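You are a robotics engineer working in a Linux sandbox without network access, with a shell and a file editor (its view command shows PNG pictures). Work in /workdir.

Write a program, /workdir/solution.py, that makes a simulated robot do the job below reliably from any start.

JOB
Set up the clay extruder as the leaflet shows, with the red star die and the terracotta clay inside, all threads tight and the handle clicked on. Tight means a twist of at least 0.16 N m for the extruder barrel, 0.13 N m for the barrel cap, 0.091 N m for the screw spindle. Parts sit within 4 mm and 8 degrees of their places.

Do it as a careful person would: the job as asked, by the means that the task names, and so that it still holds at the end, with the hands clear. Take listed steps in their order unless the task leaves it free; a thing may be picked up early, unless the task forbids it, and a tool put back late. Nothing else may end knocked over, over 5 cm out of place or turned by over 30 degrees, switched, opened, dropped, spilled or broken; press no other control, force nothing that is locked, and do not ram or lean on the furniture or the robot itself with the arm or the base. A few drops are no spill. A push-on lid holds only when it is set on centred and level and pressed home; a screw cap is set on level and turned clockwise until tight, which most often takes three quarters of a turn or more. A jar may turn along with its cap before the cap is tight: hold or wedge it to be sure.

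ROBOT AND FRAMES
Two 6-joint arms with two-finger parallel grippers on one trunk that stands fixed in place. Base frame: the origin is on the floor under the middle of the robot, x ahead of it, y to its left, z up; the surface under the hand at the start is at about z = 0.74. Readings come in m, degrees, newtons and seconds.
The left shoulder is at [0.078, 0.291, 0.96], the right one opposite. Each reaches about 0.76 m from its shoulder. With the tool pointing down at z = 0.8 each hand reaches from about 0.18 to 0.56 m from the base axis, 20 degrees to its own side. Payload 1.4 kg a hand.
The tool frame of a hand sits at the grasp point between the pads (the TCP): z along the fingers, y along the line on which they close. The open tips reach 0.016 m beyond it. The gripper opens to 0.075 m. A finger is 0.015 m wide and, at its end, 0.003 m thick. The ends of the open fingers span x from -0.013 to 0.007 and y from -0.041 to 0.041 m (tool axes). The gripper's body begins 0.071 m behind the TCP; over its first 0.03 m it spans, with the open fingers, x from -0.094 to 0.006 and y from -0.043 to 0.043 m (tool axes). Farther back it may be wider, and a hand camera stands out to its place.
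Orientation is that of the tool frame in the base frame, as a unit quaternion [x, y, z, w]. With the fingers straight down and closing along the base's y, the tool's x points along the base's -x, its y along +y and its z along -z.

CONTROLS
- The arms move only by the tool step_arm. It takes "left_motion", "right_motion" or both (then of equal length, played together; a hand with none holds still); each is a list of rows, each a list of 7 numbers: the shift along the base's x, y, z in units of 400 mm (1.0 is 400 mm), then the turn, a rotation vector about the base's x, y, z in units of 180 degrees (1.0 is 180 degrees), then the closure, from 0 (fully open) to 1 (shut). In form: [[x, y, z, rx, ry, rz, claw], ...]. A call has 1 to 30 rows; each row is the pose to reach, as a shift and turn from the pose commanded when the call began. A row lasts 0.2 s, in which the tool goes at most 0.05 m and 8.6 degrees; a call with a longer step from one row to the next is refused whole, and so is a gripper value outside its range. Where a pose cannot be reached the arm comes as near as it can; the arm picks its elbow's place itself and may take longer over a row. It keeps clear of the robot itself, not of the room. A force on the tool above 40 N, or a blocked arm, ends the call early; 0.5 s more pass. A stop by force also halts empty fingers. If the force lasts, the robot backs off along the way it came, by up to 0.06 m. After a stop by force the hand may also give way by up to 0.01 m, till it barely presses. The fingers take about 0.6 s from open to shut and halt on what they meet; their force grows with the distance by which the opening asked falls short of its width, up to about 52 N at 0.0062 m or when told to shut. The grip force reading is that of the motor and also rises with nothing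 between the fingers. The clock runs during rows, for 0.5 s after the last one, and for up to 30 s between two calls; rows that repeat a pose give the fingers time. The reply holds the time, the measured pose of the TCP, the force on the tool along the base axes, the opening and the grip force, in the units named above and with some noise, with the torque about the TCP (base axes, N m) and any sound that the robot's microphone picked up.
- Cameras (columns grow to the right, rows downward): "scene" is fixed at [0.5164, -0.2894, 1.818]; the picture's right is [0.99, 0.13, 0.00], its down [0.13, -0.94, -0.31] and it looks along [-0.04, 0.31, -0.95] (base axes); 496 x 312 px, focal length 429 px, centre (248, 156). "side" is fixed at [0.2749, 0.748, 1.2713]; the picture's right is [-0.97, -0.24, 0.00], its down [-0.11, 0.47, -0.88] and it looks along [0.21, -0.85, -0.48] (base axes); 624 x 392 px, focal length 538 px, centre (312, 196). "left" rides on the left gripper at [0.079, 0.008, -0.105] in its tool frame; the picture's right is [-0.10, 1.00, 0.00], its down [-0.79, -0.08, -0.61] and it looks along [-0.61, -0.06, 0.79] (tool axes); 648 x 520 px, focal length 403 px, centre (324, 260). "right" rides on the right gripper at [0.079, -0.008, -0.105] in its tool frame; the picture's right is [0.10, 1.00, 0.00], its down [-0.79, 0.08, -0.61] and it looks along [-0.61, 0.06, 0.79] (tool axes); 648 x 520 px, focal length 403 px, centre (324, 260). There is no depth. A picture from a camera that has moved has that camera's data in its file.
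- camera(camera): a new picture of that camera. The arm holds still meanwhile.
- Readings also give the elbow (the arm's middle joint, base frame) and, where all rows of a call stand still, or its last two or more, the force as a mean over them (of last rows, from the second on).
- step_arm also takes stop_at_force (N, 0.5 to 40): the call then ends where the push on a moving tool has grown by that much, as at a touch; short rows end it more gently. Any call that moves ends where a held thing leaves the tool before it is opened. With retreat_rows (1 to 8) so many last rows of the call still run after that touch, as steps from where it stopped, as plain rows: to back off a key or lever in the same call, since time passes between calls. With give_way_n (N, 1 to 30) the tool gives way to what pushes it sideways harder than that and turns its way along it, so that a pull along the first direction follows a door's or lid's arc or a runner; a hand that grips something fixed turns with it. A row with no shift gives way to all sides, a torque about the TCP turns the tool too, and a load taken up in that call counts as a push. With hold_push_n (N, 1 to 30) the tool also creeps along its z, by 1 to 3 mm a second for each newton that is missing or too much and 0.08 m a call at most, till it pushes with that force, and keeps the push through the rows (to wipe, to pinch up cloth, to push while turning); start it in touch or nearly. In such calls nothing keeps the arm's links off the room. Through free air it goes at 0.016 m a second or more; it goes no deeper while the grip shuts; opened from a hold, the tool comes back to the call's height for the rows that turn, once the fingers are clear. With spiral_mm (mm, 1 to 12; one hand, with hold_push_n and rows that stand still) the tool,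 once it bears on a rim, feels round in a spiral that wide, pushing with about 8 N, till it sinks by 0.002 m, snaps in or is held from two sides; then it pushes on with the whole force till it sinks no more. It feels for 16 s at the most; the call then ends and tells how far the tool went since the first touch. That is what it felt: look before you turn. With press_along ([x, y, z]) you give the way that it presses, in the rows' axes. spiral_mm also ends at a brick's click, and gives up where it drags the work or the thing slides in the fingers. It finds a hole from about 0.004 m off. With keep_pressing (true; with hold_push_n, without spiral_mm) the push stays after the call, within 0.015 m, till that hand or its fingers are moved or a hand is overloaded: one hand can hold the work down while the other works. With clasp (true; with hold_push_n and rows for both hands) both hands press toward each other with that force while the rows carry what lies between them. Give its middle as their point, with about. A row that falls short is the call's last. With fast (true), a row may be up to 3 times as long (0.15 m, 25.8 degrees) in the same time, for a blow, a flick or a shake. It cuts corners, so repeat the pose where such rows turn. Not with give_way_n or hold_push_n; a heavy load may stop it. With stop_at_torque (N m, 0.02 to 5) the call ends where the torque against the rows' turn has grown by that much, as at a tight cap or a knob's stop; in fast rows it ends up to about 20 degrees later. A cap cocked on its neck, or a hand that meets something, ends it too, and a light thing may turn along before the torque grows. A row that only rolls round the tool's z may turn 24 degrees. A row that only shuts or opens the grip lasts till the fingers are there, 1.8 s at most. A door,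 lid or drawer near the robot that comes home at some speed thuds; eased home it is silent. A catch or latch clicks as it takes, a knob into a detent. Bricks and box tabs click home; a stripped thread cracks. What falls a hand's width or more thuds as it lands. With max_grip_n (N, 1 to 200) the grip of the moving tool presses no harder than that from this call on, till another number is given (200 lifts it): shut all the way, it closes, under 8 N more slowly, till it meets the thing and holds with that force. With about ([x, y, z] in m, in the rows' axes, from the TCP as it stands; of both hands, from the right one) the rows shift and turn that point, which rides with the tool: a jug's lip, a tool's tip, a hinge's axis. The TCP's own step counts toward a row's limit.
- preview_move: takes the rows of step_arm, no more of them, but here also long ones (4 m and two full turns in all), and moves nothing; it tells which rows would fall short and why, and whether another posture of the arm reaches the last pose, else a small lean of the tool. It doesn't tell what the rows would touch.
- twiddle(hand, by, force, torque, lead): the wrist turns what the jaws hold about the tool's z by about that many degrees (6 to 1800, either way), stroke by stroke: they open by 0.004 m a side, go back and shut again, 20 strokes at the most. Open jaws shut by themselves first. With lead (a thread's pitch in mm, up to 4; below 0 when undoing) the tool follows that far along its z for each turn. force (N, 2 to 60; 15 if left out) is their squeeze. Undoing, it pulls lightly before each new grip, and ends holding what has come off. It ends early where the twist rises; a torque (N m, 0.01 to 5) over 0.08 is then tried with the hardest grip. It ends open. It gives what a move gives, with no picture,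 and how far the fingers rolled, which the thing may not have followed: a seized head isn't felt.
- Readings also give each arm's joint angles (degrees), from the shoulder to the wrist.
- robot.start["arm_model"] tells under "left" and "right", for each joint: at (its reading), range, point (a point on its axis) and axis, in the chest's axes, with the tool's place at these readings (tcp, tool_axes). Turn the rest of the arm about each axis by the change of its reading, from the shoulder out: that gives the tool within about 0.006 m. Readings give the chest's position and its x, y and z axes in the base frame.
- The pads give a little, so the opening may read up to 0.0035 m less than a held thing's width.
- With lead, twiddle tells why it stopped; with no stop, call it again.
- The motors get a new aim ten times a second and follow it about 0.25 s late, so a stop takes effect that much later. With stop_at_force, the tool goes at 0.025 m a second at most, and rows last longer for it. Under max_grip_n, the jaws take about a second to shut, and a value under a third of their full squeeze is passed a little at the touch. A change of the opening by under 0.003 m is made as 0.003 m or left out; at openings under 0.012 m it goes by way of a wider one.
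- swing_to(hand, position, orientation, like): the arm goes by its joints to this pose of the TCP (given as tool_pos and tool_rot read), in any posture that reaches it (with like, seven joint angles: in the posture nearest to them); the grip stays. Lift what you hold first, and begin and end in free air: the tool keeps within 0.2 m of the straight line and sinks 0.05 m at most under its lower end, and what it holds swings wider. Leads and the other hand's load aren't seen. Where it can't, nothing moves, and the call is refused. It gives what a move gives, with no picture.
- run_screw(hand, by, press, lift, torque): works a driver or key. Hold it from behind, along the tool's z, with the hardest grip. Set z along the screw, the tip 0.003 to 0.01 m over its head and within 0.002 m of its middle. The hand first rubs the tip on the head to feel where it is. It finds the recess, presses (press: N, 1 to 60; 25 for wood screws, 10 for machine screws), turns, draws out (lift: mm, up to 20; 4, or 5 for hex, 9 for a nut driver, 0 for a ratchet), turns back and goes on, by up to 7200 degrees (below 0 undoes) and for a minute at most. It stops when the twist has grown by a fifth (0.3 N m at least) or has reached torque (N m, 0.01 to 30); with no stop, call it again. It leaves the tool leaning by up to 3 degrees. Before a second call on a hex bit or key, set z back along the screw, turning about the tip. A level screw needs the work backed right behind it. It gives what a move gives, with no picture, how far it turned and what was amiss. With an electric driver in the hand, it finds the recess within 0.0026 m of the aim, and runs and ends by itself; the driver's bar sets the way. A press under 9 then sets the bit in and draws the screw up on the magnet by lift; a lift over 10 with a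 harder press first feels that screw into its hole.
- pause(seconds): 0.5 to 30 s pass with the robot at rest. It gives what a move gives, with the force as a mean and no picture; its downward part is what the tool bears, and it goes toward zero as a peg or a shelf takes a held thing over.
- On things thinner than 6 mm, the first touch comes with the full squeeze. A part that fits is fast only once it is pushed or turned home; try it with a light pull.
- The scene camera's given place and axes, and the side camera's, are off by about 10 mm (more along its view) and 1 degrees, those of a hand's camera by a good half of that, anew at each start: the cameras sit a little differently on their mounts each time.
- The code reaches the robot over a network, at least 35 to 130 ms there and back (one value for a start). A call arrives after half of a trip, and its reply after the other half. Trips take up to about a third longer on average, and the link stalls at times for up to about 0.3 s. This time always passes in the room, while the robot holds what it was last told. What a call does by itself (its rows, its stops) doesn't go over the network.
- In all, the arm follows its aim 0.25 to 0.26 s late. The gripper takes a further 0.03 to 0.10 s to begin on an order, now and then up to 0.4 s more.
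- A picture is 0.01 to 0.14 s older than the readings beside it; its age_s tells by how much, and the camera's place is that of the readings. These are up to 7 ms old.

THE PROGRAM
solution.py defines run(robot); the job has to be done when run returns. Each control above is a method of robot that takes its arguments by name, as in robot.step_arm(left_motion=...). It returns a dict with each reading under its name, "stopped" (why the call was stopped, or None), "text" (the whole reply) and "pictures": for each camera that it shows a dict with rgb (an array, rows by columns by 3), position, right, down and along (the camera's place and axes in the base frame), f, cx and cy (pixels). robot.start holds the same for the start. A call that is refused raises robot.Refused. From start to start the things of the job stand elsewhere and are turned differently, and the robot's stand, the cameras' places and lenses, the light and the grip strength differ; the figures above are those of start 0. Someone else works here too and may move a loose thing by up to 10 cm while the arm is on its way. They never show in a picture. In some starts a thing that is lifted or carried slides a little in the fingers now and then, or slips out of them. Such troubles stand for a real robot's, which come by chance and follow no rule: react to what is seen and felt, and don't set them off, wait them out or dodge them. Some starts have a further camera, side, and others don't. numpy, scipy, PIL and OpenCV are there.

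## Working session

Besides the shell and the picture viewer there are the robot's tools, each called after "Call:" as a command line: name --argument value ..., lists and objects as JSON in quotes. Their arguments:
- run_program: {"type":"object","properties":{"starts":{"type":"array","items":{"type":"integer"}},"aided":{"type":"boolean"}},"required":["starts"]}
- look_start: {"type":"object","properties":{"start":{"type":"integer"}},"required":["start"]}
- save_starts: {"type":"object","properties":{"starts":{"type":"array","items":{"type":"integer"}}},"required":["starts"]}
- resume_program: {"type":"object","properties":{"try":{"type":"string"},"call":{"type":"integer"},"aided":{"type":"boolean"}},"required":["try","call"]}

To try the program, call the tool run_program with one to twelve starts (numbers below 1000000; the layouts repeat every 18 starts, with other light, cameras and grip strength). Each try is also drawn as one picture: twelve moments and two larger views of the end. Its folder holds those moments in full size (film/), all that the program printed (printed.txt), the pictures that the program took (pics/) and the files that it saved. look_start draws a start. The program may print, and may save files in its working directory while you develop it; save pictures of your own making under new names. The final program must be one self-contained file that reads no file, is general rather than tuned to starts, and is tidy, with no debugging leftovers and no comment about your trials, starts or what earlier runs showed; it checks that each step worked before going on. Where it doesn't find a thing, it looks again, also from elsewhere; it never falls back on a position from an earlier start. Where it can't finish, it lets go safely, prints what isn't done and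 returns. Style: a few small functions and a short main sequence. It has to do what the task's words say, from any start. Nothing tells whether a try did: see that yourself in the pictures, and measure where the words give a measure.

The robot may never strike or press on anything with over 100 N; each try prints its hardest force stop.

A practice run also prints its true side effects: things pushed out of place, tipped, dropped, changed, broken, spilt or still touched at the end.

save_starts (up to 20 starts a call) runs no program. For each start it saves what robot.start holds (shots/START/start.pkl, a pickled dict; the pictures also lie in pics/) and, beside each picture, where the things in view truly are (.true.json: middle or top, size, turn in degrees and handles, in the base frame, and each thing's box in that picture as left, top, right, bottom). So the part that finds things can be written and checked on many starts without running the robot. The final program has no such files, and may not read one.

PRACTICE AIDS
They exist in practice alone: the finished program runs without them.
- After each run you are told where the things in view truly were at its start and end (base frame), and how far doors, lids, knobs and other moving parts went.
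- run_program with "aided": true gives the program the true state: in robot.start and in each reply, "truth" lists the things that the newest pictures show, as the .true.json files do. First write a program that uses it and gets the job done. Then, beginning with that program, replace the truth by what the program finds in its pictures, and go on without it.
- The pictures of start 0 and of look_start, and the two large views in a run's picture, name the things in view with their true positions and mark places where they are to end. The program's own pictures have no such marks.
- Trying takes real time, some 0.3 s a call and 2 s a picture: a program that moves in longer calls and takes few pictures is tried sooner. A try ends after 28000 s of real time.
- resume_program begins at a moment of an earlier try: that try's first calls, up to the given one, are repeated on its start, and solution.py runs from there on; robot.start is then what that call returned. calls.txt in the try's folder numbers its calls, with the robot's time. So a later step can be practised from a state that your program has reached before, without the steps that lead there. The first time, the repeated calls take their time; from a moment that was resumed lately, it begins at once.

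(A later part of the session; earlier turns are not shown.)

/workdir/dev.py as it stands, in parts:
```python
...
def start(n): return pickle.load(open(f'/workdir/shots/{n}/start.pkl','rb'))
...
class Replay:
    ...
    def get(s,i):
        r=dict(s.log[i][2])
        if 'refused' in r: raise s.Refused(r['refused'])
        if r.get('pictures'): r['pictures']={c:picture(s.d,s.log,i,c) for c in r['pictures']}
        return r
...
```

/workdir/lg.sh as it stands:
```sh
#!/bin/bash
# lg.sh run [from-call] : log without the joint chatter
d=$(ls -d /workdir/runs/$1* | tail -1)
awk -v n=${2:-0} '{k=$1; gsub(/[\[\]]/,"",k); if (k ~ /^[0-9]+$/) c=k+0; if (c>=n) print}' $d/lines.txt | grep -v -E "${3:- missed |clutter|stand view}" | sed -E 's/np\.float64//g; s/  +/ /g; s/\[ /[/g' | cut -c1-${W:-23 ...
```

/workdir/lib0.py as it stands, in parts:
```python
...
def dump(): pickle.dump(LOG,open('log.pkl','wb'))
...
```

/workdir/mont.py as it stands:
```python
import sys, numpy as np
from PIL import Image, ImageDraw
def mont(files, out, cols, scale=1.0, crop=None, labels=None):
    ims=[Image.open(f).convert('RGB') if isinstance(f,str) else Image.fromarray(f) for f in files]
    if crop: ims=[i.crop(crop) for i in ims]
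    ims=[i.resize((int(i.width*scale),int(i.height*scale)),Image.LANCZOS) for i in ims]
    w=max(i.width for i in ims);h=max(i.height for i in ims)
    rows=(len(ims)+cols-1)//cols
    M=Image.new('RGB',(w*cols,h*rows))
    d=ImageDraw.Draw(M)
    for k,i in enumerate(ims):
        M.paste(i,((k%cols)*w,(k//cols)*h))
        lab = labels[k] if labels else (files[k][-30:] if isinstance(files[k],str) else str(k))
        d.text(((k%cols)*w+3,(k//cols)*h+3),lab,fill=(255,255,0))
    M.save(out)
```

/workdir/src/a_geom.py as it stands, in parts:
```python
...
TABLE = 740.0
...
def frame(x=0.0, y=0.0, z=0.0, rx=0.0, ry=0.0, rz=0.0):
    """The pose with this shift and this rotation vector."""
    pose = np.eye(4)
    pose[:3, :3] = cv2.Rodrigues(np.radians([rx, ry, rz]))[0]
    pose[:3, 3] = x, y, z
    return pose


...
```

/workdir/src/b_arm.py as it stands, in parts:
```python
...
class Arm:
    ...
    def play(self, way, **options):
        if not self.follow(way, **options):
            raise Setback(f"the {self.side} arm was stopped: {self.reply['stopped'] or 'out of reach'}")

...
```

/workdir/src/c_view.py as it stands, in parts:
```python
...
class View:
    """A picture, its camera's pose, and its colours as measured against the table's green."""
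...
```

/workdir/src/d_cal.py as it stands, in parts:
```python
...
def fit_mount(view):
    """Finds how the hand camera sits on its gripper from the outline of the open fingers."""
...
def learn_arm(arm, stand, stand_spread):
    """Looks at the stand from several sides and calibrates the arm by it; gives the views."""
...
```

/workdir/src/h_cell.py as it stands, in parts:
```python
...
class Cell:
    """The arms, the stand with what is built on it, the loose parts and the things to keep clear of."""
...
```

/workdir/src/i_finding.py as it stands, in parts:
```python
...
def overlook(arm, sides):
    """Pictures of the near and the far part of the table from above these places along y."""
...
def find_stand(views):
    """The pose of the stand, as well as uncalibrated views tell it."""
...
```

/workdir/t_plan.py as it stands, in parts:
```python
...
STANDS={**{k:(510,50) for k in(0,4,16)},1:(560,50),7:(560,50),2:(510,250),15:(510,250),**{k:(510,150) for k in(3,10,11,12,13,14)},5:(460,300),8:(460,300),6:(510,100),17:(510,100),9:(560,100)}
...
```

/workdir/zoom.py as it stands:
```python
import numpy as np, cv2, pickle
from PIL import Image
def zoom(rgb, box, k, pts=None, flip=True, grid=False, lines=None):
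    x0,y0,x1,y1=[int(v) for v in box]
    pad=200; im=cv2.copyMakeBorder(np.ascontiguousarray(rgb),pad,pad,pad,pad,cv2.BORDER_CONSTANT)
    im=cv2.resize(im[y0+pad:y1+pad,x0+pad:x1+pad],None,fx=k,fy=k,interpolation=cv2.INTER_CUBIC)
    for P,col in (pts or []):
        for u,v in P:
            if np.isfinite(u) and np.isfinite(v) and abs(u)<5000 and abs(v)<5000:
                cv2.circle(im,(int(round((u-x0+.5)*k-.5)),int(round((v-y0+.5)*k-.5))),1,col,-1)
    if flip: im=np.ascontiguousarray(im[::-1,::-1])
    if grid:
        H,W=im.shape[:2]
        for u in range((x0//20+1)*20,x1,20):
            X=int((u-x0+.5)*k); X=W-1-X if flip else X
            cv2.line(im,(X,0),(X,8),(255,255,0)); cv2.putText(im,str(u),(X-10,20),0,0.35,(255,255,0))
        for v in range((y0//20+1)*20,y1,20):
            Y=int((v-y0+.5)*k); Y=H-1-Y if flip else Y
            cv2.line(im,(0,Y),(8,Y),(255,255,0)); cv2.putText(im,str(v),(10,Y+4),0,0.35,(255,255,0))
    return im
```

Call:
run_program --starts '[0,1,2,3,4,5,6,7,8,9,10,11]' --aided true

```text
start 0: the program ran to its end; ended at 116 s after 51 calls; force stops 0; side effects: none; picture: runs/025_start0/film.png
truly, at the start (base frame, m): star die middle [0.417, 0.231, 0.746], turned 12.0 degrees; terracotta clay roll middle [0.62, 0.171, 0.765], turned -174.0 degrees; brass piston middle [0.517, -0.14, 0.751], turned -46.0 degrees; extruder barrel middle [0.594, 0.253, 0.759], turned -176.0 degrees; barrel cap middle [0.617, -0.208, 0.751], turned -57.0 degrees; screw spindle middle [0.43, -0.179, 0.753], turned -119.0 degrees; tee handle middle [0.375, 0.129, 0.752], turned 101.0 degrees; square die middle [0.475, 0.23, 0.746], turned -70.0 degrees; stamper channel middle [0.48, -0.541, 0.762], turned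 -86.0 degrees; strap die middle [0.475, 0.29, 0.746], turned -70.0 degrees; extruder stand middle [0.512, 0.05, 0.773], turned -90.0 degrees; letter e block middle [0.555, -0.51, 0.754], turned -90.0 degrees; letter a block middle [0.555, -0.57, 0.754], turned 86.0 degrees; spindle block middle [0.55, -0.075, 0.755], turned -90.0 degrees; stamper cradle middle [0.495, -0.75, 0.755], turned -90.0 degrees
truly, at the end (base frame, m): star die middle [0.417, 0.231, 0.746], turned 12.0 degrees; terracotta clay roll middle [0.62, 0.171, 0.765], turned -174.0 degrees; brass piston middle [0.517, -0.14, 0.751], turned -46.0 degrees; extruder barrel middle [0.594, 0.253, 0.759], turned -176.0 degrees; barrel cap middle [0.617, -0.208, 0.751], turned -57.0 degrees; screw spindle middle [0.43, -0.179, 0.753], turned -119.0 degrees; tee handle middle [0.375, 0.129, 0.752], turned 101.0 degrees; strap die middle [0.475, 0.29, 0.746], turned -70.0 degrees; stamper channel middle [0.48, -0.541, 0.762], turned -86.0 degrees; square die middle [0.475, 0.23, 0.746], turned -70.0 degrees; letter e block middle [0.555, -0.51, 0.754], turned -90.0 degrees; letter a block middle [0.555, -0.57, 0.754], turned 86.0 degrees

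start 1: the program ran to its end; ended at 117 s after 51 calls; force stops 0; side effects: none; picture: runs/025_start1/film.png
truly, at the start (base frame, m): star die middle [0.502, -0.171, 0.746], turned -18.0 degrees; terracotta clay roll middle [0.679, 0.133, 0.765], turned 135.0 degrees; brass piston middle [0.582, 0.215, 0.751], turned 153.0 degrees; extruder barrel middle [0.481, 0.344, 0.759], turned 159.0 degrees; barrel cap middle [0.516, -0.096, 0.751], turned 166.0 degrees; screw spindle middle [0.68, -0.121, 0.753], turned -149.0 degrees; tee handle middle [0.45, 0.037, 0.752], turned 65.0 degrees; square die middle [0.525, 0.23, 0.746], turned -70.0 degrees; stamper channel middle [0.53, -0.541, 0.762], turned -86.0 degrees; strap die middle [0.525, 0.29, 0.746], turned -70.0 degrees; extruder stand middle [0.562, 0.05, 0.773], turned -90.0 degrees; letter e block middle [0.605, -0.51, 0.754], turned -90.0 degrees; letter a block middle [0.605, -0.57, 0.754], turned 86.0 degrees; spindle block middle [0.6, -0.075, 0.755], turned -90.0 degrees
truly, at the end (base frame, m): star die middle [0.502, -0.171, 0.746], turned -18.0 degrees; terracotta clay roll middle [0.679, 0.133, 0.765], turned 135.0 degrees; brass piston middle [0.582, 0.215, 0.751], turned 153.0 degrees; extruder barrel middle [0.481, 0.344, 0.759], turned 159.0 degrees; barrel cap middle [0.516, -0.096, 0.751], turned 166.0 degrees; screw spindle middle [0.68, -0.121, 0.753], turned -149.0 degrees; tee handle middle [0.45, 0.037, 0.752], turned 65.0 degrees; strap die middle [0.525, 0.29, 0.746], turned -70.0 degrees; stamper channel middle [0.53, -0.541, 0.762], turned -86.0 degrees; square die middle [0.525, 0.23, 0.746], turned -70.0 degrees; letter e block middle [0.605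, -0.51, 0.754], turned -90.0 degrees; letter a block middle [0.605, -0.57, 0.754], turned 86.0 degrees

start 2: the program ran to its end; ended at 105 s after 51 calls; force stops 0; side effects: none; picture: runs/025_start2/film.png
truly, at the start (base frame, m): star die middle [0.484, 0.381, 0.746], turned 152.0 degrees; terracotta clay roll middle [0.382, 0.273, 0.765], turned -44.0 degrees; brass piston middle [0.721, 0.172, 0.751], turned -42.0 degrees; extruder barrel middle [0.629, 0.367, 0.759], turned 42.0 degrees; barrel cap middle [0.679, -0.062, 0.751], turned -166.0 degrees; screw spindle middle [0.447, 0.151, 0.753], turned 173.0 degrees; tee handle middle [0.447, 0.038, 0.752], turned -56.0 degrees; extruder stand middle [0.512, 0.25, 0.773], turned -90.0 degrees; square die middle [0.475, 0.43, 0.746], turned -70.0 degrees; spindle block middle [0.55, 0.125, 0.755], turned -90.0 degrees; strap die middle [0.475, 0.49, 0.746], turned -70.0 degrees; stamper channel middle [0.48, -0.341, 0.762], turned -86.0 degrees; letter e block middle [0.555, -0.31, 0.754], turned -90.0 degrees
truly, at the end (base frame, m): star die middle [0.484, 0.381, 0.746], turned 152.0 degrees; terracotta clay roll middle [0.382, 0.273, 0.765], turned -44.0 degrees; brass piston middle [0.721, 0.172, 0.751], turned -42.0 degrees; extruder barrel middle [0.629, 0.367, 0.759], turned 42.0 degrees; barrel cap middle [0.679, -0.062, 0.751], turned -166.0 degrees; screw spindle middle [0.447, 0.151, 0.753], turned 173.0 degrees; tee handle middle [0.447, 0.038, 0.752], turned -56.0 degrees; stamper channel middle [0.48, -0.341, 0.762], turned -86.0 degrees; square die middle [0.475, 0.43, 0.746], turned -70.0 degrees; strap die middle [0.475, 0.49, 0.746], turned -70.0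 degrees; stamper cradle middle [0.495, -0.55, 0.755], turned -90.0 degrees; extruder stand middle [0.512, 0.25, 0.773], turned -90.0 degrees; letter a block middle [0.555, -0.37, 0.754], turned 86.0 degrees; letter e block middle [0.555, -0.31, 0.754], turned -90.0 degrees

start 3: the program ran to its end; ended at 110 s after 51 calls; force stops 0; side effects: none; picture: runs/025_start3/film.png
truly, at the start (base frame, m): star die middle [0.448, 0.016, 0.746], turned -137.0 degrees; terracotta clay roll middle [0.639, 0.371, 0.765], turned 42.0 degrees; brass piston middle [0.668, -0.069, 0.751], turned -170.0 degrees; extruder barrel middle [0.366, 0.218, 0.759], turned 157.0 degrees; barrel cap middle [0.593, -0.054, 0.751], turned 162.0 degrees; screw spindle middle [0.544, 0.302, 0.753], turned 62.0 degrees; tee handle middle [0.395, -0.067, 0.752], turned -132.0 degrees; strap die middle [0.475, 0.39, 0.746], turned -70.0 degrees; stamper channel middle [0.48, -0.441, 0.762], turned -86.0 degrees; spindle block middle [0.55, 0.025, 0.755], turned -90.0 degrees; square die middle [0.475, 0.33, 0.746], turned -70.0 degrees; letter e block middle [0.555, -0.41, 0.754], turned -90.0 degrees; letter a block middle [0.555, -0.47, 0.754], turned 86.0 degrees; extruder stand middle [0.512, 0.15, 0.773], turned -90.0 degrees
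truly, at the end (base frame, m): star die middle [0.448, 0.016, 0.746], turned -137.0 degrees; terracotta clay roll middle [0.639, 0.371, 0.765], turned 42.0 degrees; brass piston middle [0.668, -0.069, 0.751], turned -170.0 degrees; extruder barrel middle [0.366, 0.218, 0.759], turned 157.0 degrees; barrel cap middle [0.593, -0.054, 0.751], turned 162.0 degrees; screw spindle middle [0.544, 0.302, 0.753], turned 62.0 degrees; tee handle middle [0.395, -0.067, 0.752], turned -132.0 degrees; stamper channel middle [0.48, -0.441, 0.762], turned -86.0 degrees; strap die middle [0.475, 0.39, 0.746], turned -70.0 degrees; square die middle [0.475, 0.33, 0.746], turned -70.0 degrees; letter e block middle [0.555, -0.41, 0.754], turned -90.0 degrees; letter a block middle [0.555, -0.47, 0.754], turned 86.0 degrees; stamper cradle middle [0.495, -0.65, 0.755], turned -90.0 degrees; extruder stand middle [0.512, 0.15, 0.773], turned -90.0 degrees

start 4: the program ran to its end; ended at 117 s after 51 calls; force stops 0; side effects: none; picture: runs/025_start4/film.png
truly, at the start (base frame, m): star die middle [0.4, 0.062, 0.746], turned -131.0 degrees; terracotta clay roll middle [0.634, 0.176, 0.765], turned 84.0 degrees; brass piston middle [0.469, 0.174, 0.751], turned 15.0 degrees; extruder barrel middle [0.555, 0.219, 0.759], turned 63.0 degrees; barrel cap middle [0.373, -0.211, 0.751], turned 73.0 degrees; screw spindle middle [0.609, -0.045, 0.753], turned -29.0 degrees; tee handle middle [0.497, -0.151, 0.752], turned -179.0 degrees; spindle block middle [0.55, -0.075, 0.755], turned -90.0 degrees; strap die middle [0.475, 0.29, 0.746], turned -70.0 degrees; extruder stand middle [0.512, 0.05, 0.773], turned -90.0 degrees; square die middle [0.475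, 0.23, 0.746], turned -70.0 degrees; stamper channel middle [0.48, -0.541, 0.762], turned -86.0 degrees; letter e block middle [0.555, -0.51, 0.754], turned -90.0 degrees
truly, at the end (base frame, m): star die middle [0.4, 0.062, 0.746], turned -131.0 degrees; terracotta clay roll middle [0.634, 0.176, 0.765], turned 84.0 degrees; brass piston middle [0.469, 0.174, 0.751], turned 15.0 degrees; extruder barrel middle [0.555, 0.219, 0.759], turned 63.0 degrees; barrel cap middle [0.373, -0.211, 0.751], turned 73.0 degrees; screw spindle middle [0.609, -0.045, 0.753], turned -29.0 degrees; tee handle middle [0.497, -0.151, 0.752], turned -179.0 degrees; stamper channel middle [0.48, -0.541, 0.762], turned -86.0 degrees; strap die middle [0.475, 0.29, 0.746], turned -70.0 degrees; square die middle [0.475, 0.23, 0.746], turned -70.0 degrees; letter e block middle [0.555, -0.51, 0.754], turned -90.0 degrees; letter a block middle [0.555, -0.57, 0.754], turned 86.0 degrees

start 5: the program ran to its end; ended at 106 s after 51 calls; force stops 0; side effects: none; picture: runs/025_start5/film.png
truly, at the start (base frame, m): star die middle [0.582, 0.206, 0.746], turned -100.0 degrees; terracotta clay roll middle [0.345, 0.219, 0.765], turned -43.0 degrees; brass piston middle [0.4, 0.113, 0.751], turned -89.0 degrees; extruder barrel middle [0.414, 0.429, 0.759], turned 157.0 degrees; barrel cap middle [0.373, -0.005, 0.751], turned 1.0 degrees; screw spindle middle [0.337, 0.098, 0.753], turned 85.0 degrees; tee handle middle [0.635, -0.003, 0.752], turned -29.0 degrees; extruder stand middle [0.462, 0.3, 0.773], turned -90.0 degrees; square die middle [0.425, 0.48, 0.746], turned -70.0 degrees; spindle block middle [0.5, 0.175, 0.755], turned -90.0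 degrees; strap die middle [0.425, 0.54, 0.746], turned -70.0 degrees; stamper channel middle [0.43, -0.291, 0.762], turned -86.0 degrees; letter e block middle [0.505, -0.26, 0.754], turned -90.0 degrees; letter a block middle [0.505, -0.32, 0.754], turned 86.0 degrees; extruder leaflet middle [0.767, 0.311, 0.873], turned -107.0 degrees
truly, at the end (base frame, m): star die middle [0.582, 0.206, 0.746], turned -100.0 degrees; terracotta clay roll middle [0.345, 0.219, 0.765], turned -43.0 degrees; brass piston middle [0.4, 0.113, 0.751], turned -89.0 degrees; extruder barrel middle [0.414, 0.429, 0.759], turned 157.0 degrees; barrel cap middle [0.373, -0.005, 0.751], turned 1.0 degrees; screw spindle middle [0.337, 0.098, 0.753], turned 85.0 degrees; tee handle middle [0.635, -0.003, 0.752], turned -29.0 degrees; stamper channel middle [0.43, -0.291, 0.762], turned -86.0 degrees; square die middle [0.425, 0.48, 0.746], turned -70.0 degrees; stamper cradle middle [0.445, -0.5, 0.755], turned -90.0 degrees; extruder stand middle [0.462, 0.3, 0.773], turned -90.0 degrees; strap die middle [0.425, 0.54, 0.746], turned -70.0 degrees; letter a block middle [0.505, -0.32, 0.754], turned 86.0 degrees; letter e block middle [0.505, -0.26, 0.754], turned -90.0 degrees; spindle block middle [0.5, 0.175, 0.755], turned -90.0 degrees

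start 6: the program ran to its end; ended at 117 s after 51 calls; force stops 0; side effects: none; picture: runs/025_start6/film.png
truly, at the start (base frame, m): star die middle [0.412, 0.103, 0.746], turned 171.0 degrees; terracotta clay roll middle [0.619, -0.051, 0.765], turned 127.0 degrees; brass piston middle [0.664, 0.012, 0.751], turned 144.0 degrees; extruder barrel middle [0.476, 0.205, 0.759], turned -35.0 degrees; barrel cap middle [0.345, 0.164, 0.751], turned 82.0 degrees; screw spindle middle [0.569, 0.246, 0.753], turned 72.0 degrees; tee handle middle [0.44, -0.108, 0.752], turned -50.0 degrees; spindle block middle [0.55, -0.025, 0.755], turned -90.0 degrees; extruder stand middle [0.512, 0.1, 0.773], turned -90.0 degrees; strap die middle [0.475, 0.34, 0.746], turned -70.0 degrees; square die middle [0.475, 0.28, 0.746], turned -70.0 degrees
truly, at the end (base frame, m): star die middle [0.412, 0.103, 0.746], turned 171.0 degrees; terracotta clay roll middle [0.619, -0.051, 0.765], turned 127.0 degrees; brass piston middle [0.664, 0.012, 0.751], turned 144.0 degrees; extruder barrel middle [0.476, 0.205, 0.759], turned -35.0 degrees; barrel cap middle [0.345, 0.164, 0.751], turned 82.0 degrees; screw spindle middle [0.569, 0.246, 0.753], turned 72.0 degrees; tee handle middle [0.44, -0.108, 0.752], turned -50.0 degrees; strap die middle [0.475, 0.34, 0.746], turned -70.0 degrees; stamper channel middle [0.48, -0.491, 0.762], turned -86.0 degrees; square die middle [0.475, 0.28, 0.746], turned -70.0 degrees; letter e block middle [0.555, -0.46, 0.754], turned -90.0 degrees; letter a block middle [0.555, -0.52, 0.754], turned 86.0 degrees; stamper cradle middle [0.495, -0.7, 0.755], turned -90.0 degrees; extruder stand middle [0.512, 0.1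, 0.773], turned -90.0 degrees

start 7: the program ran to its end; ended at 116 s after 51 calls; force stops 0; side effects: none; picture: runs/025_start7/film.png
truly, at the start (base frame, m): star die middle [0.506, 0.229, 0.746], turned 148.0 degrees; terracotta clay roll middle [0.693, 0.074, 0.765], turned 82.0 degrees; brass piston middle [0.418, -0.065, 0.751], turned -179.0 degrees; extruder barrel middle [0.307, 0.204, 0.759], turned 22.0 degrees; barrel cap middle [0.491, -0.119, 0.751], turned 16.0 degrees; screw spindle middle [0.681, 0.159, 0.753], turned -31.0 degrees; tee handle middle [0.658, -0.081, 0.752], turned 18.0 degrees; strap die middle [0.475, 0.34, 0.746], turned -70.0 degrees; stamper channel middle [0.48, -0.491, 0.762], turned -86.0 degrees; square die middle [0.475, 0.28, 0.746], turned -70.0 degrees; letter e block middle [0.555, -0.46, 0.754], turned -90.0 degrees; letter a block middle [0.555, -0.52, 0.754], turned 86.0 degrees; stamper cradle middle [0.495, -0.7, 0.755], turned -90.0 degrees
truly, at the end (base frame, m): star die middle [0.506, 0.229, 0.746], turned 148.0 degrees; terracotta clay roll middle [0.693, 0.074, 0.765], turned 82.0 degrees; brass piston middle [0.418, -0.065, 0.751], turned -179.0 degrees; extruder barrel middle [0.307, 0.204, 0.759], turned 22.0 degrees; barrel cap middle [0.491, -0.119, 0.751], turned 16.0 degrees; screw spindle middle [0.681, 0.159, 0.753], turned -31.0 degrees; tee handle middle [0.658, -0.081, 0.752], turned 18.0 degrees; strap die middle [0.475, 0.34, 0.746], turned -70.0 degrees; stamper channel middle [0.48, -0.491, 0.762], turned -86.0 degrees; square die middle [0.475, 0.28, 0.746], turned -70.0 degrees; letter e block middle [0.555, -0.46, 0.754], turned -90.0 degrees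; letter a block middle [0.555, -0.52, 0.754], turned 86.0 degrees; extruder stand middle [0.512, 0.1, 0.773], turned -90.0 degrees; stamper cradle middle [0.495, -0.7, 0.755], turned -90.0 degrees

start 8: the program ran to its end; ended at 117 s after 51 calls; force stops 0; side effects: none; picture: runs/025_start8/film.png
truly, at the start (base frame, m): star die middle [0.629, 0.277, 0.746], turned -128.0 degrees; terracotta clay roll middle [0.346, 0.474, 0.765], turned 73.0 degrees; brass piston middle [0.476, 0.454, 0.751], turned -164.0 degrees; extruder barrel middle [0.286, 0.316, 0.759], turned -114.0 degrees; barrel cap middle [0.448, 0.073, 0.751], turned 119.0 degrees; screw spindle middle [0.588, 0.167, 0.753], turned -178.0 degrees; tee handle middle [0.615, 0.101, 0.752], turned 150.0 degrees; stamper channel middle [0.43, -0.291, 0.762], turned -86.0 degrees; stamper cradle middle [0.445, -0.5, 0.755], turned -90.0 degrees; letter a block middle [0.505, -0.32, 0.754], turned 86.0 degrees; letter e block middle [0.505, -0.26, 0.754], turned -90.0 degrees; square die middle [0.425, 0.48, 0.746], turned -70.0 degrees; extruder stand middle [0.462, 0.3, 0.773], turned -90.0 degrees; strap die middle [0.425, 0.54, 0.746], turned -70.0 degrees; spindle block middle [0.5, 0.175, 0.755], turned -90.0 degrees
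truly, at the end (base frame, m): star die middle [0.629, 0.277, 0.746], turned -128.0 degrees; terracotta clay roll middle [0.346, 0.474, 0.765], turned 73.0 degrees; brass piston middle [0.476, 0.454, 0.751], turned -164.0 degrees; extruder barrel middle [0.286, 0.316, 0.759], turned -114.0 degrees; barrel cap middle [0.448, 0.073, 0.751], turned 119.0 degrees; screw spindle middle [0.588, 0.167, 0.753], turned -178.0 degrees; tee handle middle [0.615, 0.101, 0.752], turned 150.0 degrees; stamper channel middle [0.43, -0.291, 0.762], turned -86.0 degrees; square die middle [0.425, 0.48, 0.746], turned -70.0 degrees; stamper cradle middle [0.445, -0.5, 0.755], turned -90.0 degrees; extruder stand middle [0.462, 0.3, 0.773], turned -90.0 degrees; strap die middle [0.425, 0.54, 0.746], turned -70.0 degrees; letter a block middle [0.505, -0.32, 0.754], turned 86.0 degrees; letter e block middle [0.505, -0.26, 0.754], turned -90.0 degrees; spindle block middle [0.5, 0.175, 0.755], turned -90.0 degrees

start 9: the program ran to its end; ended at 113 s after 51 calls; force stops 0; side effects: none; picture: runs/025_start9/film.png
truly, at the start (base frame, m): star die middle [0.456, -0.044, 0.746], turned -68.0 degrees; terracotta clay roll middle [0.459, 0.288, 0.765], turned 24.0 degrees; brass piston middle [0.54, -0.111, 0.751], turned -128.0 degrees; extruder barrel middle [0.633, 0.314, 0.759], turned -30.0 degrees; barrel cap middle [0.438, 0.068, 0.751], turned -115.0 degrees; screw spindle middle [0.687, 0.167, 0.753], turned 103.0 degrees; tee handle middle [0.387, -0.087, 0.752], turned 127.0 degrees; strap die middle [0.525, 0.34, 0.746], turned -70.0 degrees; square die middle [0.525, 0.28, 0.746], turned -70.0 degrees; spindle block middle [0.6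, -0.025, 0.755], turned -90.0 degrees; extruder stand middle [0.562, 0.1, 0.773], turned -90.0 degrees
truly, at the end (base frame, m): star die middle [0.456, -0.044, 0.746], turned -68.0 degrees; terracotta clay roll middle [0.459, 0.288, 0.765], turned 24.0 degrees; brass piston middle [0.54, -0.111, 0.751], turned -128.0 degrees; extruder barrel middle [0.633, 0.314, 0.759], turned -30.0 degrees; barrel cap middle [0.438, 0.068, 0.751], turned -115.0 degrees; screw spindle middle [0.687, 0.167, 0.753], turned 103.0 degrees; tee handle middle [0.387, -0.087, 0.752], turned 127.0 degrees; strap die middle [0.525, 0.34, 0.746], turned -70.0 degrees; stamper channel middle [0.53, -0.491, 0.762], turned -86.0 degrees; square die middle [0.525, 0.28, 0.746], turned -70.0 degrees; letter e block middle [0.605, -0.46, 0.754], turned -90.0 degrees; letter a block middle [0.605, -0.52, 0.754], turned 86.0 degrees

start 10: the program ran to its end; ended at 112 s after 51 calls; force stops 0; side effects: none; picture: runs/025_start10/film.png
truly, at the start (base frame, m): star die middle [0.484, 0.04, 0.746], turned -62.0 degrees; terracotta clay roll middle [0.658, 0.133, 0.765], turned -138.0 degrees; brass piston middle [0.288, 0.004, 0.751], turned 136.0 degrees; extruder barrel middle [0.6, 0.449, 0.759], turned 24.0 degrees; barrel cap middle [0.654, -0.004, 0.751], turned -69.0 degrees; screw spindle middle [0.333, 0.104, 0.753], turned 77.0 degrees; tee handle middle [0.403, -0.116, 0.752], turned 160.0 degrees; extruder stand middle [0.512, 0.15, 0.773], turned -90.0 degrees; square die middle [0.475, 0.33, 0.746], turned -70.0 degrees; strap die middle [0.475, 0.39, 0.746], turned -70.0 degrees; spindle block middle [0.55, 0.025, 0.755], turned -90.0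 degrees; stamper channel middle [0.48, -0.441, 0.762], turned -86.0 degrees; letter e block middle [0.555, -0.41, 0.754], turned -90.0 degrees
truly, at the end (base frame, m): star die middle [0.484, 0.04, 0.746], turned -62.0 degrees; terracotta clay roll middle [0.658, 0.133, 0.765], turned -138.0 degrees; brass piston middle [0.288, 0.004, 0.751], turned 136.0 degrees; extruder barrel middle [0.6, 0.449, 0.759], turned 24.0 degrees; barrel cap middle [0.654, -0.004, 0.751], turned -69.0 degrees; screw spindle middle [0.333, 0.104, 0.753], turned 77.0 degrees; tee handle middle [0.403, -0.116, 0.752], turned 160.0 degrees; stamper channel middle [0.48, -0.441, 0.762], turned -86.0 degrees; strap die middle [0.475, 0.39, 0.746], turned -70.0 degrees; square die middle [0.475, 0.33, 0.746], turned -70.0 degrees; letter e block middle [0.555, -0.41, 0.754], turned -90.0 degrees; letter a block middle [0.555, -0.47, 0.754], turned 86.0 degrees; stamper cradle middle [0.495, -0.65, 0.755], turned -90.0 degrees; extruder stand middle [0.512, 0.15, 0.773], turned -90.0 degrees

start 11: the program ran to its end; ended at 112 s after 51 calls; force stops 0; side effects: none; picture: runs/025_start11/film.png
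truly, at the start (base frame, m): star die middle [0.355, 0.317, 0.746], turned -32.0 degrees; terracotta clay roll middle [0.559, 0.391, 0.765], turned 45.0 degrees; brass piston middle [0.383, -0.007, 0.751], turned 109.0 degrees; extruder barrel middle [0.595, 0.278, 0.759], turned -57.0 degrees; barrel cap middle [0.478, 0.04, 0.751], turned 20.0 degrees; screw spindle middle [0.375, 0.184, 0.753], turned 3.0 degrees; tee handle middle [0.494, -0.176, 0.752], turned -37.0 degrees; strap die middle [0.475, 0.39, 0.746], turned -70.0 degrees; square die middle [0.475, 0.33, 0.746], turned -70.0 degrees; spindle block middle [0.55, 0.025, 0.755], turned -90.0 degrees; extruder stand middle [0.512, 0.15, 0.773], turned -90.0 degrees
truly, at the end (base frame, m): star die middle [0.355, 0.317, 0.746], turned -32.0 degrees; terracotta clay roll middle [0.559, 0.391, 0.765], turned 45.0 degrees; brass piston middle [0.383, -0.007, 0.751], turned 109.0 degrees; extruder barrel middle [0.595, 0.278, 0.759], turned -57.0 degrees; barrel cap middle [0.478, 0.04, 0.751], turned 20.0 degrees; screw spindle middle [0.375, 0.184, 0.753], turned 3.0 degrees; tee handle middle [0.494, -0.176, 0.752], turned -37.0 degrees; stamper channel middle [0.48, -0.441, 0.762], turned -86.0 degrees; strap die middle [0.475, 0.39, 0.746], turned -70.0 degrees; square die middle [0.475, 0.33, 0.746], turned -70.0 degrees; letter e block middle [0.555, -0.41, 0.754], turned -90.0 degrees; letter a block middle [0.555, -0.47, 0.754], turned 86.0 degrees; stamper cradle middle [0.495, -0.65, 0.755], turned -90.0 degrees; extruder stand middle [0.512, 0.15, 0.773], turned -90.0 degrees
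```

```bash
cd /workdir; for d in runs/024*; do echo $d; grep -E "mount.*False|found|FALL|calibrated|stand error|Error|Setback| t " $d/lines.txt | cut -c1-150; done
```

```text
runs/024*grep: runs/024*/lines.txt: No such file or directory
```

Call:
run_program --starts '[12,13,14,15,16,17]' --aided true

```text
start 12: the program ran to its end; ended at 111 s after 51 calls; force stops 0; side effects: none; picture: runs/026_start12/film.png
truly, at the start (base frame, m): star die middle [0.568, 0.277, 0.746], turned -87.0 degrees; terracotta clay roll middle [0.341, 0.234, 0.765], turned -147.0 degrees; brass piston middle [0.417, 0.134, 0.751], turned -76.0 degrees; extruder barrel middle [0.616, 0.379, 0.759], turned 115.0 degrees; barrel cap middle [0.425, 0.025, 0.751], turned -99.0 degrees; screw spindle middle [0.639, 0.141, 0.753], turned 87.0 degrees; tee handle middle [0.603, -0.076, 0.752], turned -60.0 degrees; extruder stand middle [0.512, 0.15, 0.773], turned -90.0 degrees; square die middle [0.475, 0.33, 0.746], turned -70.0 degrees; strap die middle [0.475, 0.39, 0.746], turned -70.0 degrees; spindle block middle [0.55, 0.025, 0.755], turned -90.0 degrees
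truly, at the end (base frame, m): star die middle [0.568, 0.277, 0.746], turned -87.0 degrees; terracotta clay roll middle [0.341, 0.234, 0.765], turned -147.0 degrees; brass piston middle [0.417, 0.134, 0.751], turned -76.0 degrees; extruder barrel middle [0.616, 0.379, 0.759], turned 115.0 degrees; barrel cap middle [0.425, 0.025, 0.751], turned -99.0 degrees; screw spindle middle [0.639, 0.141, 0.753], turned 87.0 degrees; tee handle middle [0.603, -0.076, 0.752], turned -60.0 degrees; stamper channel middle [0.48, -0.441, 0.762], turned -86.0 degrees; strap die middle [0.475, 0.39, 0.746], turned -70.0 degrees; square die middle [0.475, 0.33, 0.746], turned -70.0 degrees; letter e block middle [0.555, -0.41, 0.754], turned -90.0 degrees; letter a block middle [0.555, -0.47, 0.754], turned 86.0 degrees; stamper cradle middle [0.495, -0.65, 0.755], turned -90.0 degrees; extruder stand middle [0.512, 0.15, 0.773], turned -90.0 degrees

start 13: the program ran to its end; ended at 53 s after 27 calls; force stops 0; side effects: none; picture: runs/026_start13/film.png
truly, at the start (base frame, m): star die middle [0.365, 0.055, 0.746], turned -6.0 degrees; terracotta clay roll middle [0.602, 0.138, 0.765], turned 121.0 degrees; brass piston middle [0.44, 0.257, 0.751], turned 122.0 degrees; extruder barrel middle [0.368, 0.225, 0.759], turned 77.0 degrees; barrel cap middle [0.606, -0.095, 0.751], turned 174.0 degrees; screw spindle middle [0.488, -0.052, 0.753], turned -87.0 degrees; tee handle middle [0.701, 0.127, 0.752], turned -66.0 degrees; square die middle [0.475, 0.33, 0.746], turned -70.0 degrees; extruder stand middle [0.512, 0.15, 0.773], turned -90.0 degrees; stamper channel middle [0.48, -0.441, 0.762], turned -86.0 degrees; strap die middle [0.475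, 0.39, 0.746], turned -70.0 degrees; spindle block middle [0.55, 0.025, 0.755], turned -90.0 degrees; letter e block middle [0.555, -0.41, 0.754], turned -90.0 degrees; letter a block middle [0.555, -0.47, 0.754], turned 86.0 degrees; stamper cradle middle [0.495, -0.65, 0.755], turned -90.0 degrees
truly, at the end (base frame, m): star die middle [0.365, 0.055, 0.746], turned -6.0 degrees; terracotta clay roll middle [0.602, 0.138, 0.765], turned 121.0 degrees; brass piston middle [0.44, 0.257, 0.751], turned 122.0 degrees; extruder barrel middle [0.368, 0.225, 0.759], turned 77.0 degrees; barrel cap middle [0.606, -0.095, 0.751], turned 174.0 degrees; screw spindle middle [0.488, -0.052, 0.753], turned -87.0 degrees; tee handle middle [0.701, 0.127, 0.752], turned -66.0 degrees; extruder stand middle [0.512, 0.15, 0.773], turned -90.0 degrees; spindle block middle [0.55, 0.025, 0.755], turned -90.0 degrees; stamper channel middle [0.48, -0.441, 0.762], turned -86.0 degrees; square die middle [0.475, 0.33, 0.746], turned -70.0 degrees; letter e block middle [0.555, -0.41, 0.754], turned -90.0 degrees; letter a block middle [0.555, -0.47, 0.754], turned 86.0 degrees; strap die middle [0.475, 0.39, 0.746], turned -70.0 degrees; stamper cradle middle [0.495, -0.65, 0.755], turned -90.0 degrees
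Traceback (most recent call last):
  File "solution.py", line 1229, in run
    try: main(REC)
         ~~~~^^^^^
  File "solution.py", line 1277, in main
    views+=learn_arm(L,cell.tower,[40,40,8]); L.play([L.home]); LOG('stand error',cell.axis-c,heading(cell.tower.pose))
           ~~~~~~~~~^^^^^^^^^^^^^^^^^^^^^^^^
  File "solution.py", line 618, in learn_arm
    raise Setback(f"the {arm.side} arm could not be calibrated")
<run_path>.Setback: the left arm could not be calibrated

start 14: the program ran to its end; ended at 105 s after 51 calls; force stops 0; side effects: none; picture: runs/026_start14/film.png
truly, at the start (base frame, m): star die middle [0.371, 0.181, 0.746], turned -100.0 degrees; terracotta clay roll middle [0.559, 0.253, 0.765], turned 137.0 degrees; brass piston middle [0.653, -0.034, 0.751], turned 116.0 degrees; extruder barrel middle [0.606, 0.425, 0.759], turned -74.0 degrees; barrel cap middle [0.336, 0.075, 0.751], turned 142.0 degrees; screw spindle middle [0.464, -0.177, 0.753], turned -142.0 degrees; tee handle middle [0.417, 0.082, 0.752], turned -70.0 degrees; square die middle [0.475, 0.33, 0.746], turned -70.0 degrees; extruder stand middle [0.512, 0.15, 0.773], turned -90.0 degrees; strap die middle [0.475, 0.39, 0.746], turned -70.0 degrees; spindle block middle [0.55, 0.025, 0.755], turned -90.0 degrees; stamper channel middle [0.48, -0.441, 0.762], turned -86.0 degrees; letter e block middle [0.555, -0.41, 0.754], turned -90.0 degrees
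truly, at the end (base frame, m): star die middle [0.371, 0.181, 0.746], turned -100.0 degrees; terracotta clay roll middle [0.559, 0.253, 0.765], turned 137.0 degrees; brass piston middle [0.653, -0.034, 0.751], turned 116.0 degrees; extruder barrel middle [0.606, 0.425, 0.759], turned -74.0 degrees; barrel cap middle [0.336, 0.075, 0.751], turned 142.0 degrees; screw spindle middle [0.464, -0.177, 0.753], turned -142.0 degrees; tee handle middle [0.417, 0.082, 0.752], turned -70.0 degrees; stamper channel middle [0.48, -0.441, 0.762], turned -86.0 degrees; strap die middle [0.475, 0.39, 0.746], turned -70.0 degrees; square die middle [0.475, 0.33, 0.746], turned -70.0 degrees; letter e block middle [0.555, -0.41, 0.754], turned -90.0 degrees; letter a block middle [0.555, -0.47, 0.754], turned 86.0 degrees; stamper cradle middle [0.495, -0.65, 0.755], turned -90.0 degrees; extruder stand middle [0.512, 0.15, 0.773], turned -90.0 degrees

start 15: the program ran to its end; ended at 110 s after 51 calls; force stops 0; side effects: none; picture: runs/026_start15/film.png
truly, at the start (base frame, m): star die middle [0.544, 0.413, 0.746], turned 64.0 degrees; terracotta clay roll middle [0.604, 0.492, 0.765], turned -12.0 degrees; brass piston middle [0.61, 0.17, 0.751], turned -99.0 degrees; extruder barrel middle [0.358, 0.285, 0.759], turned 96.0 degrees; barrel cap middle [0.403, 0.088, 0.751], turned 116.0 degrees; screw spindle middle [0.375, 0.38, 0.753], turned 23.0 degrees; tee handle middle [0.669, -0.073, 0.752], turned -117.0 degrees; strap die middle [0.475, 0.49, 0.746], turned -70.0 degrees; square die middle [0.475, 0.43, 0.746], turned -70.0 degrees; spindle block middle [0.55, 0.125, 0.755], turned -90.0 degrees; stamper channel middle [0.48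, -0.341, 0.762], turned -86.0 degrees; extruder stand middle [0.512, 0.25, 0.773], turned -90.0 degrees; letter e block middle [0.555, -0.31, 0.754], turned -90.0 degrees
truly, at the end (base frame, m): star die middle [0.544, 0.413, 0.746], turned 64.0 degrees; terracotta clay roll middle [0.604, 0.492, 0.765], turned -12.0 degrees; brass piston middle [0.61, 0.17, 0.751], turned -99.0 degrees; extruder barrel middle [0.358, 0.285, 0.759], turned 96.0 degrees; barrel cap middle [0.403, 0.088, 0.751], turned 116.0 degrees; screw spindle middle [0.375, 0.38, 0.753], turned 23.0 degrees; tee handle middle [0.669, -0.073, 0.752], turned -117.0 degrees; stamper channel middle [0.48, -0.341, 0.762], turned -86.0 degrees; square die middle [0.475, 0.43, 0.746], turned -70.0 degrees; stamper cradle middle [0.495, -0.55, 0.755], turned -90.0 degrees; extruder stand middle [0.512, 0.25, 0.773], turned -90.0 degrees; letter a block middle [0.555, -0.37, 0.754], turned 86.0 degrees; letter e block middle [0.555, -0.31, 0.754], turned -90.0 degrees

start 16: the program ran to its end; ended at 110 s after 51 calls; force stops 0; side effects: none; picture: runs/026_start16/film.png
truly, at the start (base frame, m): star die middle [0.347, 0.157, 0.746], turned -37.0 degrees; terracotta clay roll middle [0.548, 0.186, 0.765], turned -104.0 degrees; brass piston middle [0.62, -0.165, 0.751], turned 90.0 degrees; extruder barrel middle [0.46, 0.372, 0.759], turned 37.0 degrees; barrel cap middle [0.686, -0.133, 0.751], turned 162.0 degrees; screw spindle middle [0.359, -0.002, 0.753], turned -130.0 degrees; tee handle middle [0.293, -0.118, 0.752], turned 33.0 degrees; square die middle [0.475, 0.23, 0.746], turned -70.0 degrees; extruder stand middle [0.512, 0.05, 0.773], turned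 -90.0 degrees; strap die middle [0.475, 0.29, 0.746], turned -70.0 degrees; spindle block middle [0.55, -0.075, 0.755], turned -90.0 degrees; extruder leaflet middle [0.718, 0.159, 0.873], turned -91.0 degrees
truly, at the end (base frame, m): star die middle [0.347, 0.157, 0.746], turned -37.0 degrees; terracotta clay roll middle [0.548, 0.186, 0.765], turned -104.0 degrees; brass piston middle [0.62, -0.165, 0.751], turned 90.0 degrees; extruder barrel middle [0.46, 0.372, 0.759], turned 37.0 degrees; barrel cap middle [0.686, -0.133, 0.751], turned 162.0 degrees; screw spindle middle [0.359, -0.002, 0.753], turned -130.0 degrees; tee handle middle [0.293, -0.118, 0.752], turned 33.0 degrees; stamper channel middle [0.48, -0.541, 0.762], turned -86.0 degrees; strap die middle [0.475, 0.29, 0.746], turned -70.0 degrees; square die middle [0.475, 0.23, 0.746], turned -70.0 degrees; letter e block middle [0.555, -0.51, 0.754], turned -90.0 degrees; letter a block middle [0.555, -0.57, 0.754], turned 86.0 degrees

start 17: the program ran to its end; ended at 113 s after 51 calls; force stops 0; side effects: none; picture: runs/026_start17/film.png
truly, at the start (base frame, m): star die middle [0.393, 0.163, 0.746], turned -112.0 degrees; terracotta clay roll middle [0.325, 0.252, 0.765], turned 35.0 degrees; brass piston middle [0.39, -0.022, 0.751], turned -6.0 degrees; extruder barrel middle [0.623, 0.299, 0.759], turned 3.0 degrees; barrel cap middle [0.34, 0.108, 0.751], turned 170.0 degrees; screw spindle middle [0.662, 0.097, 0.753], turned -25.0 degrees; tee handle middle [0.441, -0.144, 0.752], turned 157.0 degrees; square die middle [0.475, 0.28, 0.746], turned -70.0 degrees; extruder stand middle [0.512, 0.1, 0.773], turned -90.0 degrees; strap die middle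 [0.475, 0.34, 0.746], turned -70.0 degrees; spindle block middle [0.55, -0.025, 0.755], turned -90.0 degrees
truly, at the end (base frame, m): star die middle [0.393, 0.163, 0.746], turned -112.0 degrees; terracotta clay roll middle [0.325, 0.252, 0.765], turned 35.0 degrees; brass piston middle [0.39, -0.022, 0.751], turned -6.0 degrees; extruder barrel middle [0.623, 0.299, 0.759], turned 3.0 degrees; barrel cap middle [0.34, 0.108, 0.751], turned 170.0 degrees; screw spindle middle [0.662, 0.097, 0.753], turned -25.0 degrees; tee handle middle [0.441, -0.144, 0.752], turned 157.0 degrees; strap die middle [0.475, 0.34, 0.746], turned -70.0 degrees; stamper channel middle [0.48, -0.491, 0.762], turned -86.0 degrees; square die middle [0.475, 0.28, 0.746], turned -70.0 degrees; letter e block middle [0.555, -0.46, 0.754], turned -90.0 degrees; letter a block middle [0.555, -0.52, 0.754], turned 86.0 degrees; stamper cradle middle [0.495, -0.7, 0.755], turned -90.0 degrees; extruder stand middle [0.512, 0.1, 0.773], turned -90.0 degrees
```

```bash
cd /workdir; for d in runs/02[56]*; do echo $d $(grep -E "mount.*False|found|FALL|calibrated|stand error|Error|Setback" $d/lines.txt | sed -E 's/lash.*//; s/^\[[0-9]+\]//' | cut -c1-70); done
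```

```text
runs/025_start0 found [ 14.4 5.39 -33. ] 17.002833604812622 left calibrated 9 0.38 [ 0. 0.19 0.08 0.16 -1.66 -0.96] stand error [ 0.82 -6.25 -33. ] -0.40317341480498736 right calibrated 9 0.52 [-1.42 0.04 -0.05 -2.54 -0.8 1.48]
runs/025_start1 found [ 24.92 -14.87 -33. ] 13.504899024963379 left calibrated 8 0.45 [-0.02 0.34 0.03 2.14 -1.4 0.25] stand error [ -5.25 -12.11 -33. ] -0.6456596802606382 right calibrated 9 0.31 [-0.86 0.4 -0.42 -1.35 0.41 0.83]
runs/025_start10 found [-25.93 10.19 -33. ] 15.84846043586731 left calibrated 9 0.37 [-0.02 -0.18 -0.28 -1.96 0.81 -2.39] stand error [ 15.74 2.48 -33. ] 0.0637091490578165 right calibrated 9 0.59 [-0.42 0.24 -0.06 2.21 -0.34 1.96]
runs/025_start11 found [ 19.37 -25.89 -33. ] 19.175851583480835 left calibrated 8 0.52 [-0.03 0.25 0.42 2.05 1.32 3.01] stand error [ -6.06 -1.9 -33. ] -0.33420017720365847 right calibrated 9 0.51 [-0.27 0.34 -0.24 -1.26 0.72 -1.78]
runs/025_start2 found [-12.55 7.26 -33. ] 14.655840396881104 left calibrated 7 0.45 [ 0. 0.04 0.2 -1.56 0.2 -0.85] stand error [ 5.21 1.89 -33. ] -0.144762303019505 right calibrated 9 0.74 [-0.56 0.7 0.06 2.37 1.78 -2.36]
runs/025_start3 found [ -0.6 -29.06 -33. ] 13.497411727905273 left calibrated 9 0.38 [ 0.01 -0.18 0.1 2.55 3.11 -2.06] stand error [ -0.34 5.76 -33. ] 0.5802636911398467 right calibrated 9 0.56 [ 0.64 0.37 -0.09 -0.84 2.6 2.66]
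runs/025_start4 found [ -4.24 6.1 -33. ] 11.416157484054565 left calibrated 9 0.43 [-0.01 0.31 -0.12 -1.36 -0.12 0.68] stand error [ 8.43 -4.26 -33. ] -0.10930460760229581 right calibrated 9 0.46 [-0.97 0.05 -0.08 -0.8 -0.27 -0.87]
runs/025_start5 found [-16.95 13.1 -33. ] 17.70025634765625 left calibrated 7 0.3 [ 0.03 -0.26 -0.2 -0.3 -2.35 0.61] stand error [ 6.02 -4.24 -33. ] -0.3177573647198238 right calibrated 9 0.56 [-0.54 0.3 0.1 2.57 0.93 -1.01]
runs/025_start6 found [ 12.96 4.4 -33. ] 15.078323602676392 left calibrated 9 0.46 [-0.01 0.29 0.14 0.87 -0.53 -2.42] stand error [ -0.67 -4.64 -33. ] -0.36056072949769363 right calibrated 9 0.32 [-0.95 0.48 -0.3 -2.12 -0.19 1.79]
runs/025_start7 found [ 6. 25.23 -33. ] 13.33439588546753 left calibrated 9 0.28 [ 0. -0.12 -0.1 -1.77 -2.99 -1.38] stand error [ 12.39 -15.72 -33. ] -1.0597280741834703 right calibrated 9 0.49 [-1.44 0.44 -0.01 3.61 0.04 1.17]
runs/025_start8 found [ 12.19 4.64 -33. ] 3.532877206802368 left calibrated 9 0.45 [ 0. -0.2 0.26 2.26 0.78 -0.19] stand error [ -6.58 -0.48 -33. ] -0.11449995638978654 right calibrated 9 0.47 [0.46 0.43 0.01 0.1 0.57 0.49]
runs/025_start9 found [ -3.72 -21.34 -33. ] 14.38444709777832 left calibrated 9 0.3 [ 0.01 0.18 -0.17 1.67 3.37 -2.96] stand error [ -0.11 13.5 -33. ] 0.6635459468781251 right calibrated 9 0.36 [-0.7 0.72 0.24 3.18 -0.64 0.91]
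runs/026_start12 found [-13.66 19.25 -33. ] 4.879765033721924 left calibrated 9 0.29 [-0.01 0.02 -0.2 -2.18 -0.78 -0.62] stand error [ 11.86 -4.93 -33. ] -0.2673503885392333 right calibrated 9 0.32 [-0.78 0.32 0.23 2.37 1.28 3.94]
runs/026_start13 found [ 47.16 -7.1 -33. ] 1.6957511901855469 views+=learn_arm(L,cell.tower,[40,40,8]); L.play([L.home]); LOG('s raise Setback(f"the {arm.side} arm could not be calibrated") <run_path>.Setback: the left arm could not be calibrated
runs/026_start14 found [ 4.58 -20.8 -33. ] 4.418550491333008 left calibrated 9 0.38 [-0.01 0.05 0.19 1.67 2.25 3.06] stand error [ 0.05 0. -33. ] 0.22346636970704117 right calibrated 9 0.51 [-0.27 0.47 -0.22 0.69 0.28 3.66]
runs/026_start15 found [ 6.12 -12.83 -33. ] 6.98441743850708 left calibrated 9 0.36 [-0.01 0.01 0.32 1.58 0.81 -0.07] stand error [ -2.33 -1.43 -33. ] -0.08322228032806231 right calibrated 9 0.46 [-1.5 0.5 0.09 0.7 -1.73 0.69]
runs/026_start16 found [ 27.35 -31.16 -33. ] 5.20339298248291 left calibrated 8 0.42 [-0.02 0.27 -0.01 3.44 1.82 -3.16] stand error [ -6.57 3.48 -33. ] 0.49180882736522646 right calibrated 9 0.53 [-0.01 0.36 -0.11 -1.97 -0.72 -0.51]
runs/026_start17 found [ 10.57 -30.66 -33. ] 2.179715633392334 left calibrated 9 0.29 [ 0.01 0.18 -0.02 2.82 2.45 -0.2 ] stand error [ -6.72 3.94 -33. ] 0.5371344639725597 right calibrated 9 0.66 [ 0.27 -0.06 -0.2 -0.47 0.52 -0.93]
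```

```bash
cd /workdir; ./lg.sh 026_start13 0 ' missed ' | head -14; cat > t_s2.py <<'E'
"""cache sights of the setup runs"""
import dev
from dev import *
from t_plan import STANDS
dev.LOUD=False
OUT={}
_c=calibrate
for n in range(18):
    d=glob.glob(f'runs/02[56]_start{n}')[0]; r=Replay(d); cell=Cell(r); L,R=cell.left,cell.right
    T={t['name']:t for l in r.log for t in (l[2].get('truth') or [])}
    for a in (L,R): fit_mount(View(r.start['pictures'][a.side],a))
    M={a.side:a.mount for a in (L,R)}; got={}
    def cal(arm,sights,stand,sp):
        got[arm.side]=[(v.joints,v.trailing,s) for v,s in sights]; return _c(arm,sights,stand,sp)
    dev.calibrate=cal
    try:
        R.play([R.home]); views=overlook(L,(430,130)); cell.tower.pose=find_stand(views)
        views+=learn_arm(L,cell.tower,[40,40,8]); L.play([L.home]); views+=overlook(R,(-130,)); views+=learn_arm(R,cell.tower,[.01]*3)
    except (Setback,Done) as e: print(n,e)
    c=np.array(T['extruder stand']['centre'])*1000
    OUT[n]=dict(sights=got,mount=M,stand=frame(c[0]-2,c[1],TABLE),truth=T,drawn={a.side:a.drawn_mount for a in (L,R)},dir=d)
    print(n,c,{k:len(v) for k,v in got.items()},flush=True)
pickle.dump(OUT,open('sights.pkl','wb'))
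E
time python3 t_s2.py
```

```text
[0] mount left True
[0] mount right True
[9] stand [(np.float32(0.8), array([557., 143.]), 0), (np.float32(0.41), array([825., 306.]), -12), (np.float32(0.29), array([924., 269.]), -6), (np.float32(0.29), array([902., -12.]), 0)]
[9] found [47.16 -7.1 -33. ] 1.6957511901855469
[11] left stand view 0.53
[13] left stand view 0.27
[15] left stand view 0.49
[17] left stand view 0.44
[19] left stand view 0.47
[21] left stand view 0.45
[23] left stand view 0.59
[25] left stand view 0.88
[27] left stand view 0.88
[27] Traceback (most recent call last):
0 [512.  50. 773.] {'left': 9, 'right': 9}
1 [562.  50. 773.] {'left': 8, 'right': 9}
2 [512. 250. 773.] {'left': 7, 'right': 9}
3 [512. 150. 773.] {'left': 9, 'right': 9}
4 [512.  50. 773.] {'left': 9, 'right': 9}
5 [462. 300. 773.] {'left': 7, 'right': 9}
6 [512. 100. 773.] {'left': 9, 'right': 9}
7 [512. 100. 773.] {'left': 9, 'right': 9}
8 [462. 300. 773.] {'left': 9, 'right': 9}
9 [562. 100. 773.] {'left': 9, 'right': 9}
10 [512. 150. 773.] {'left': 9, 'right': 9}
11 [512. 150. 773.] {'left': 8, 'right': 9}
12 [512. 150. 773.] {'left': 9, 'right': 9}
13 the left arm could not be calibrated
13 [512. 150. 773.] {'left': 2}
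14 [512. 150. 773.] {'left': 9, 'right': 9}
15 [512. 250. 773.] {'left': 9, 'right': 9}
16 [512.  50. 773.] {'left': 8, 'right': 9}
17 [512. 100. 773.] {'left': 9, 'right': 9}
real	7m40.644s
user	7m54.777s
sys	0m10.369s
```

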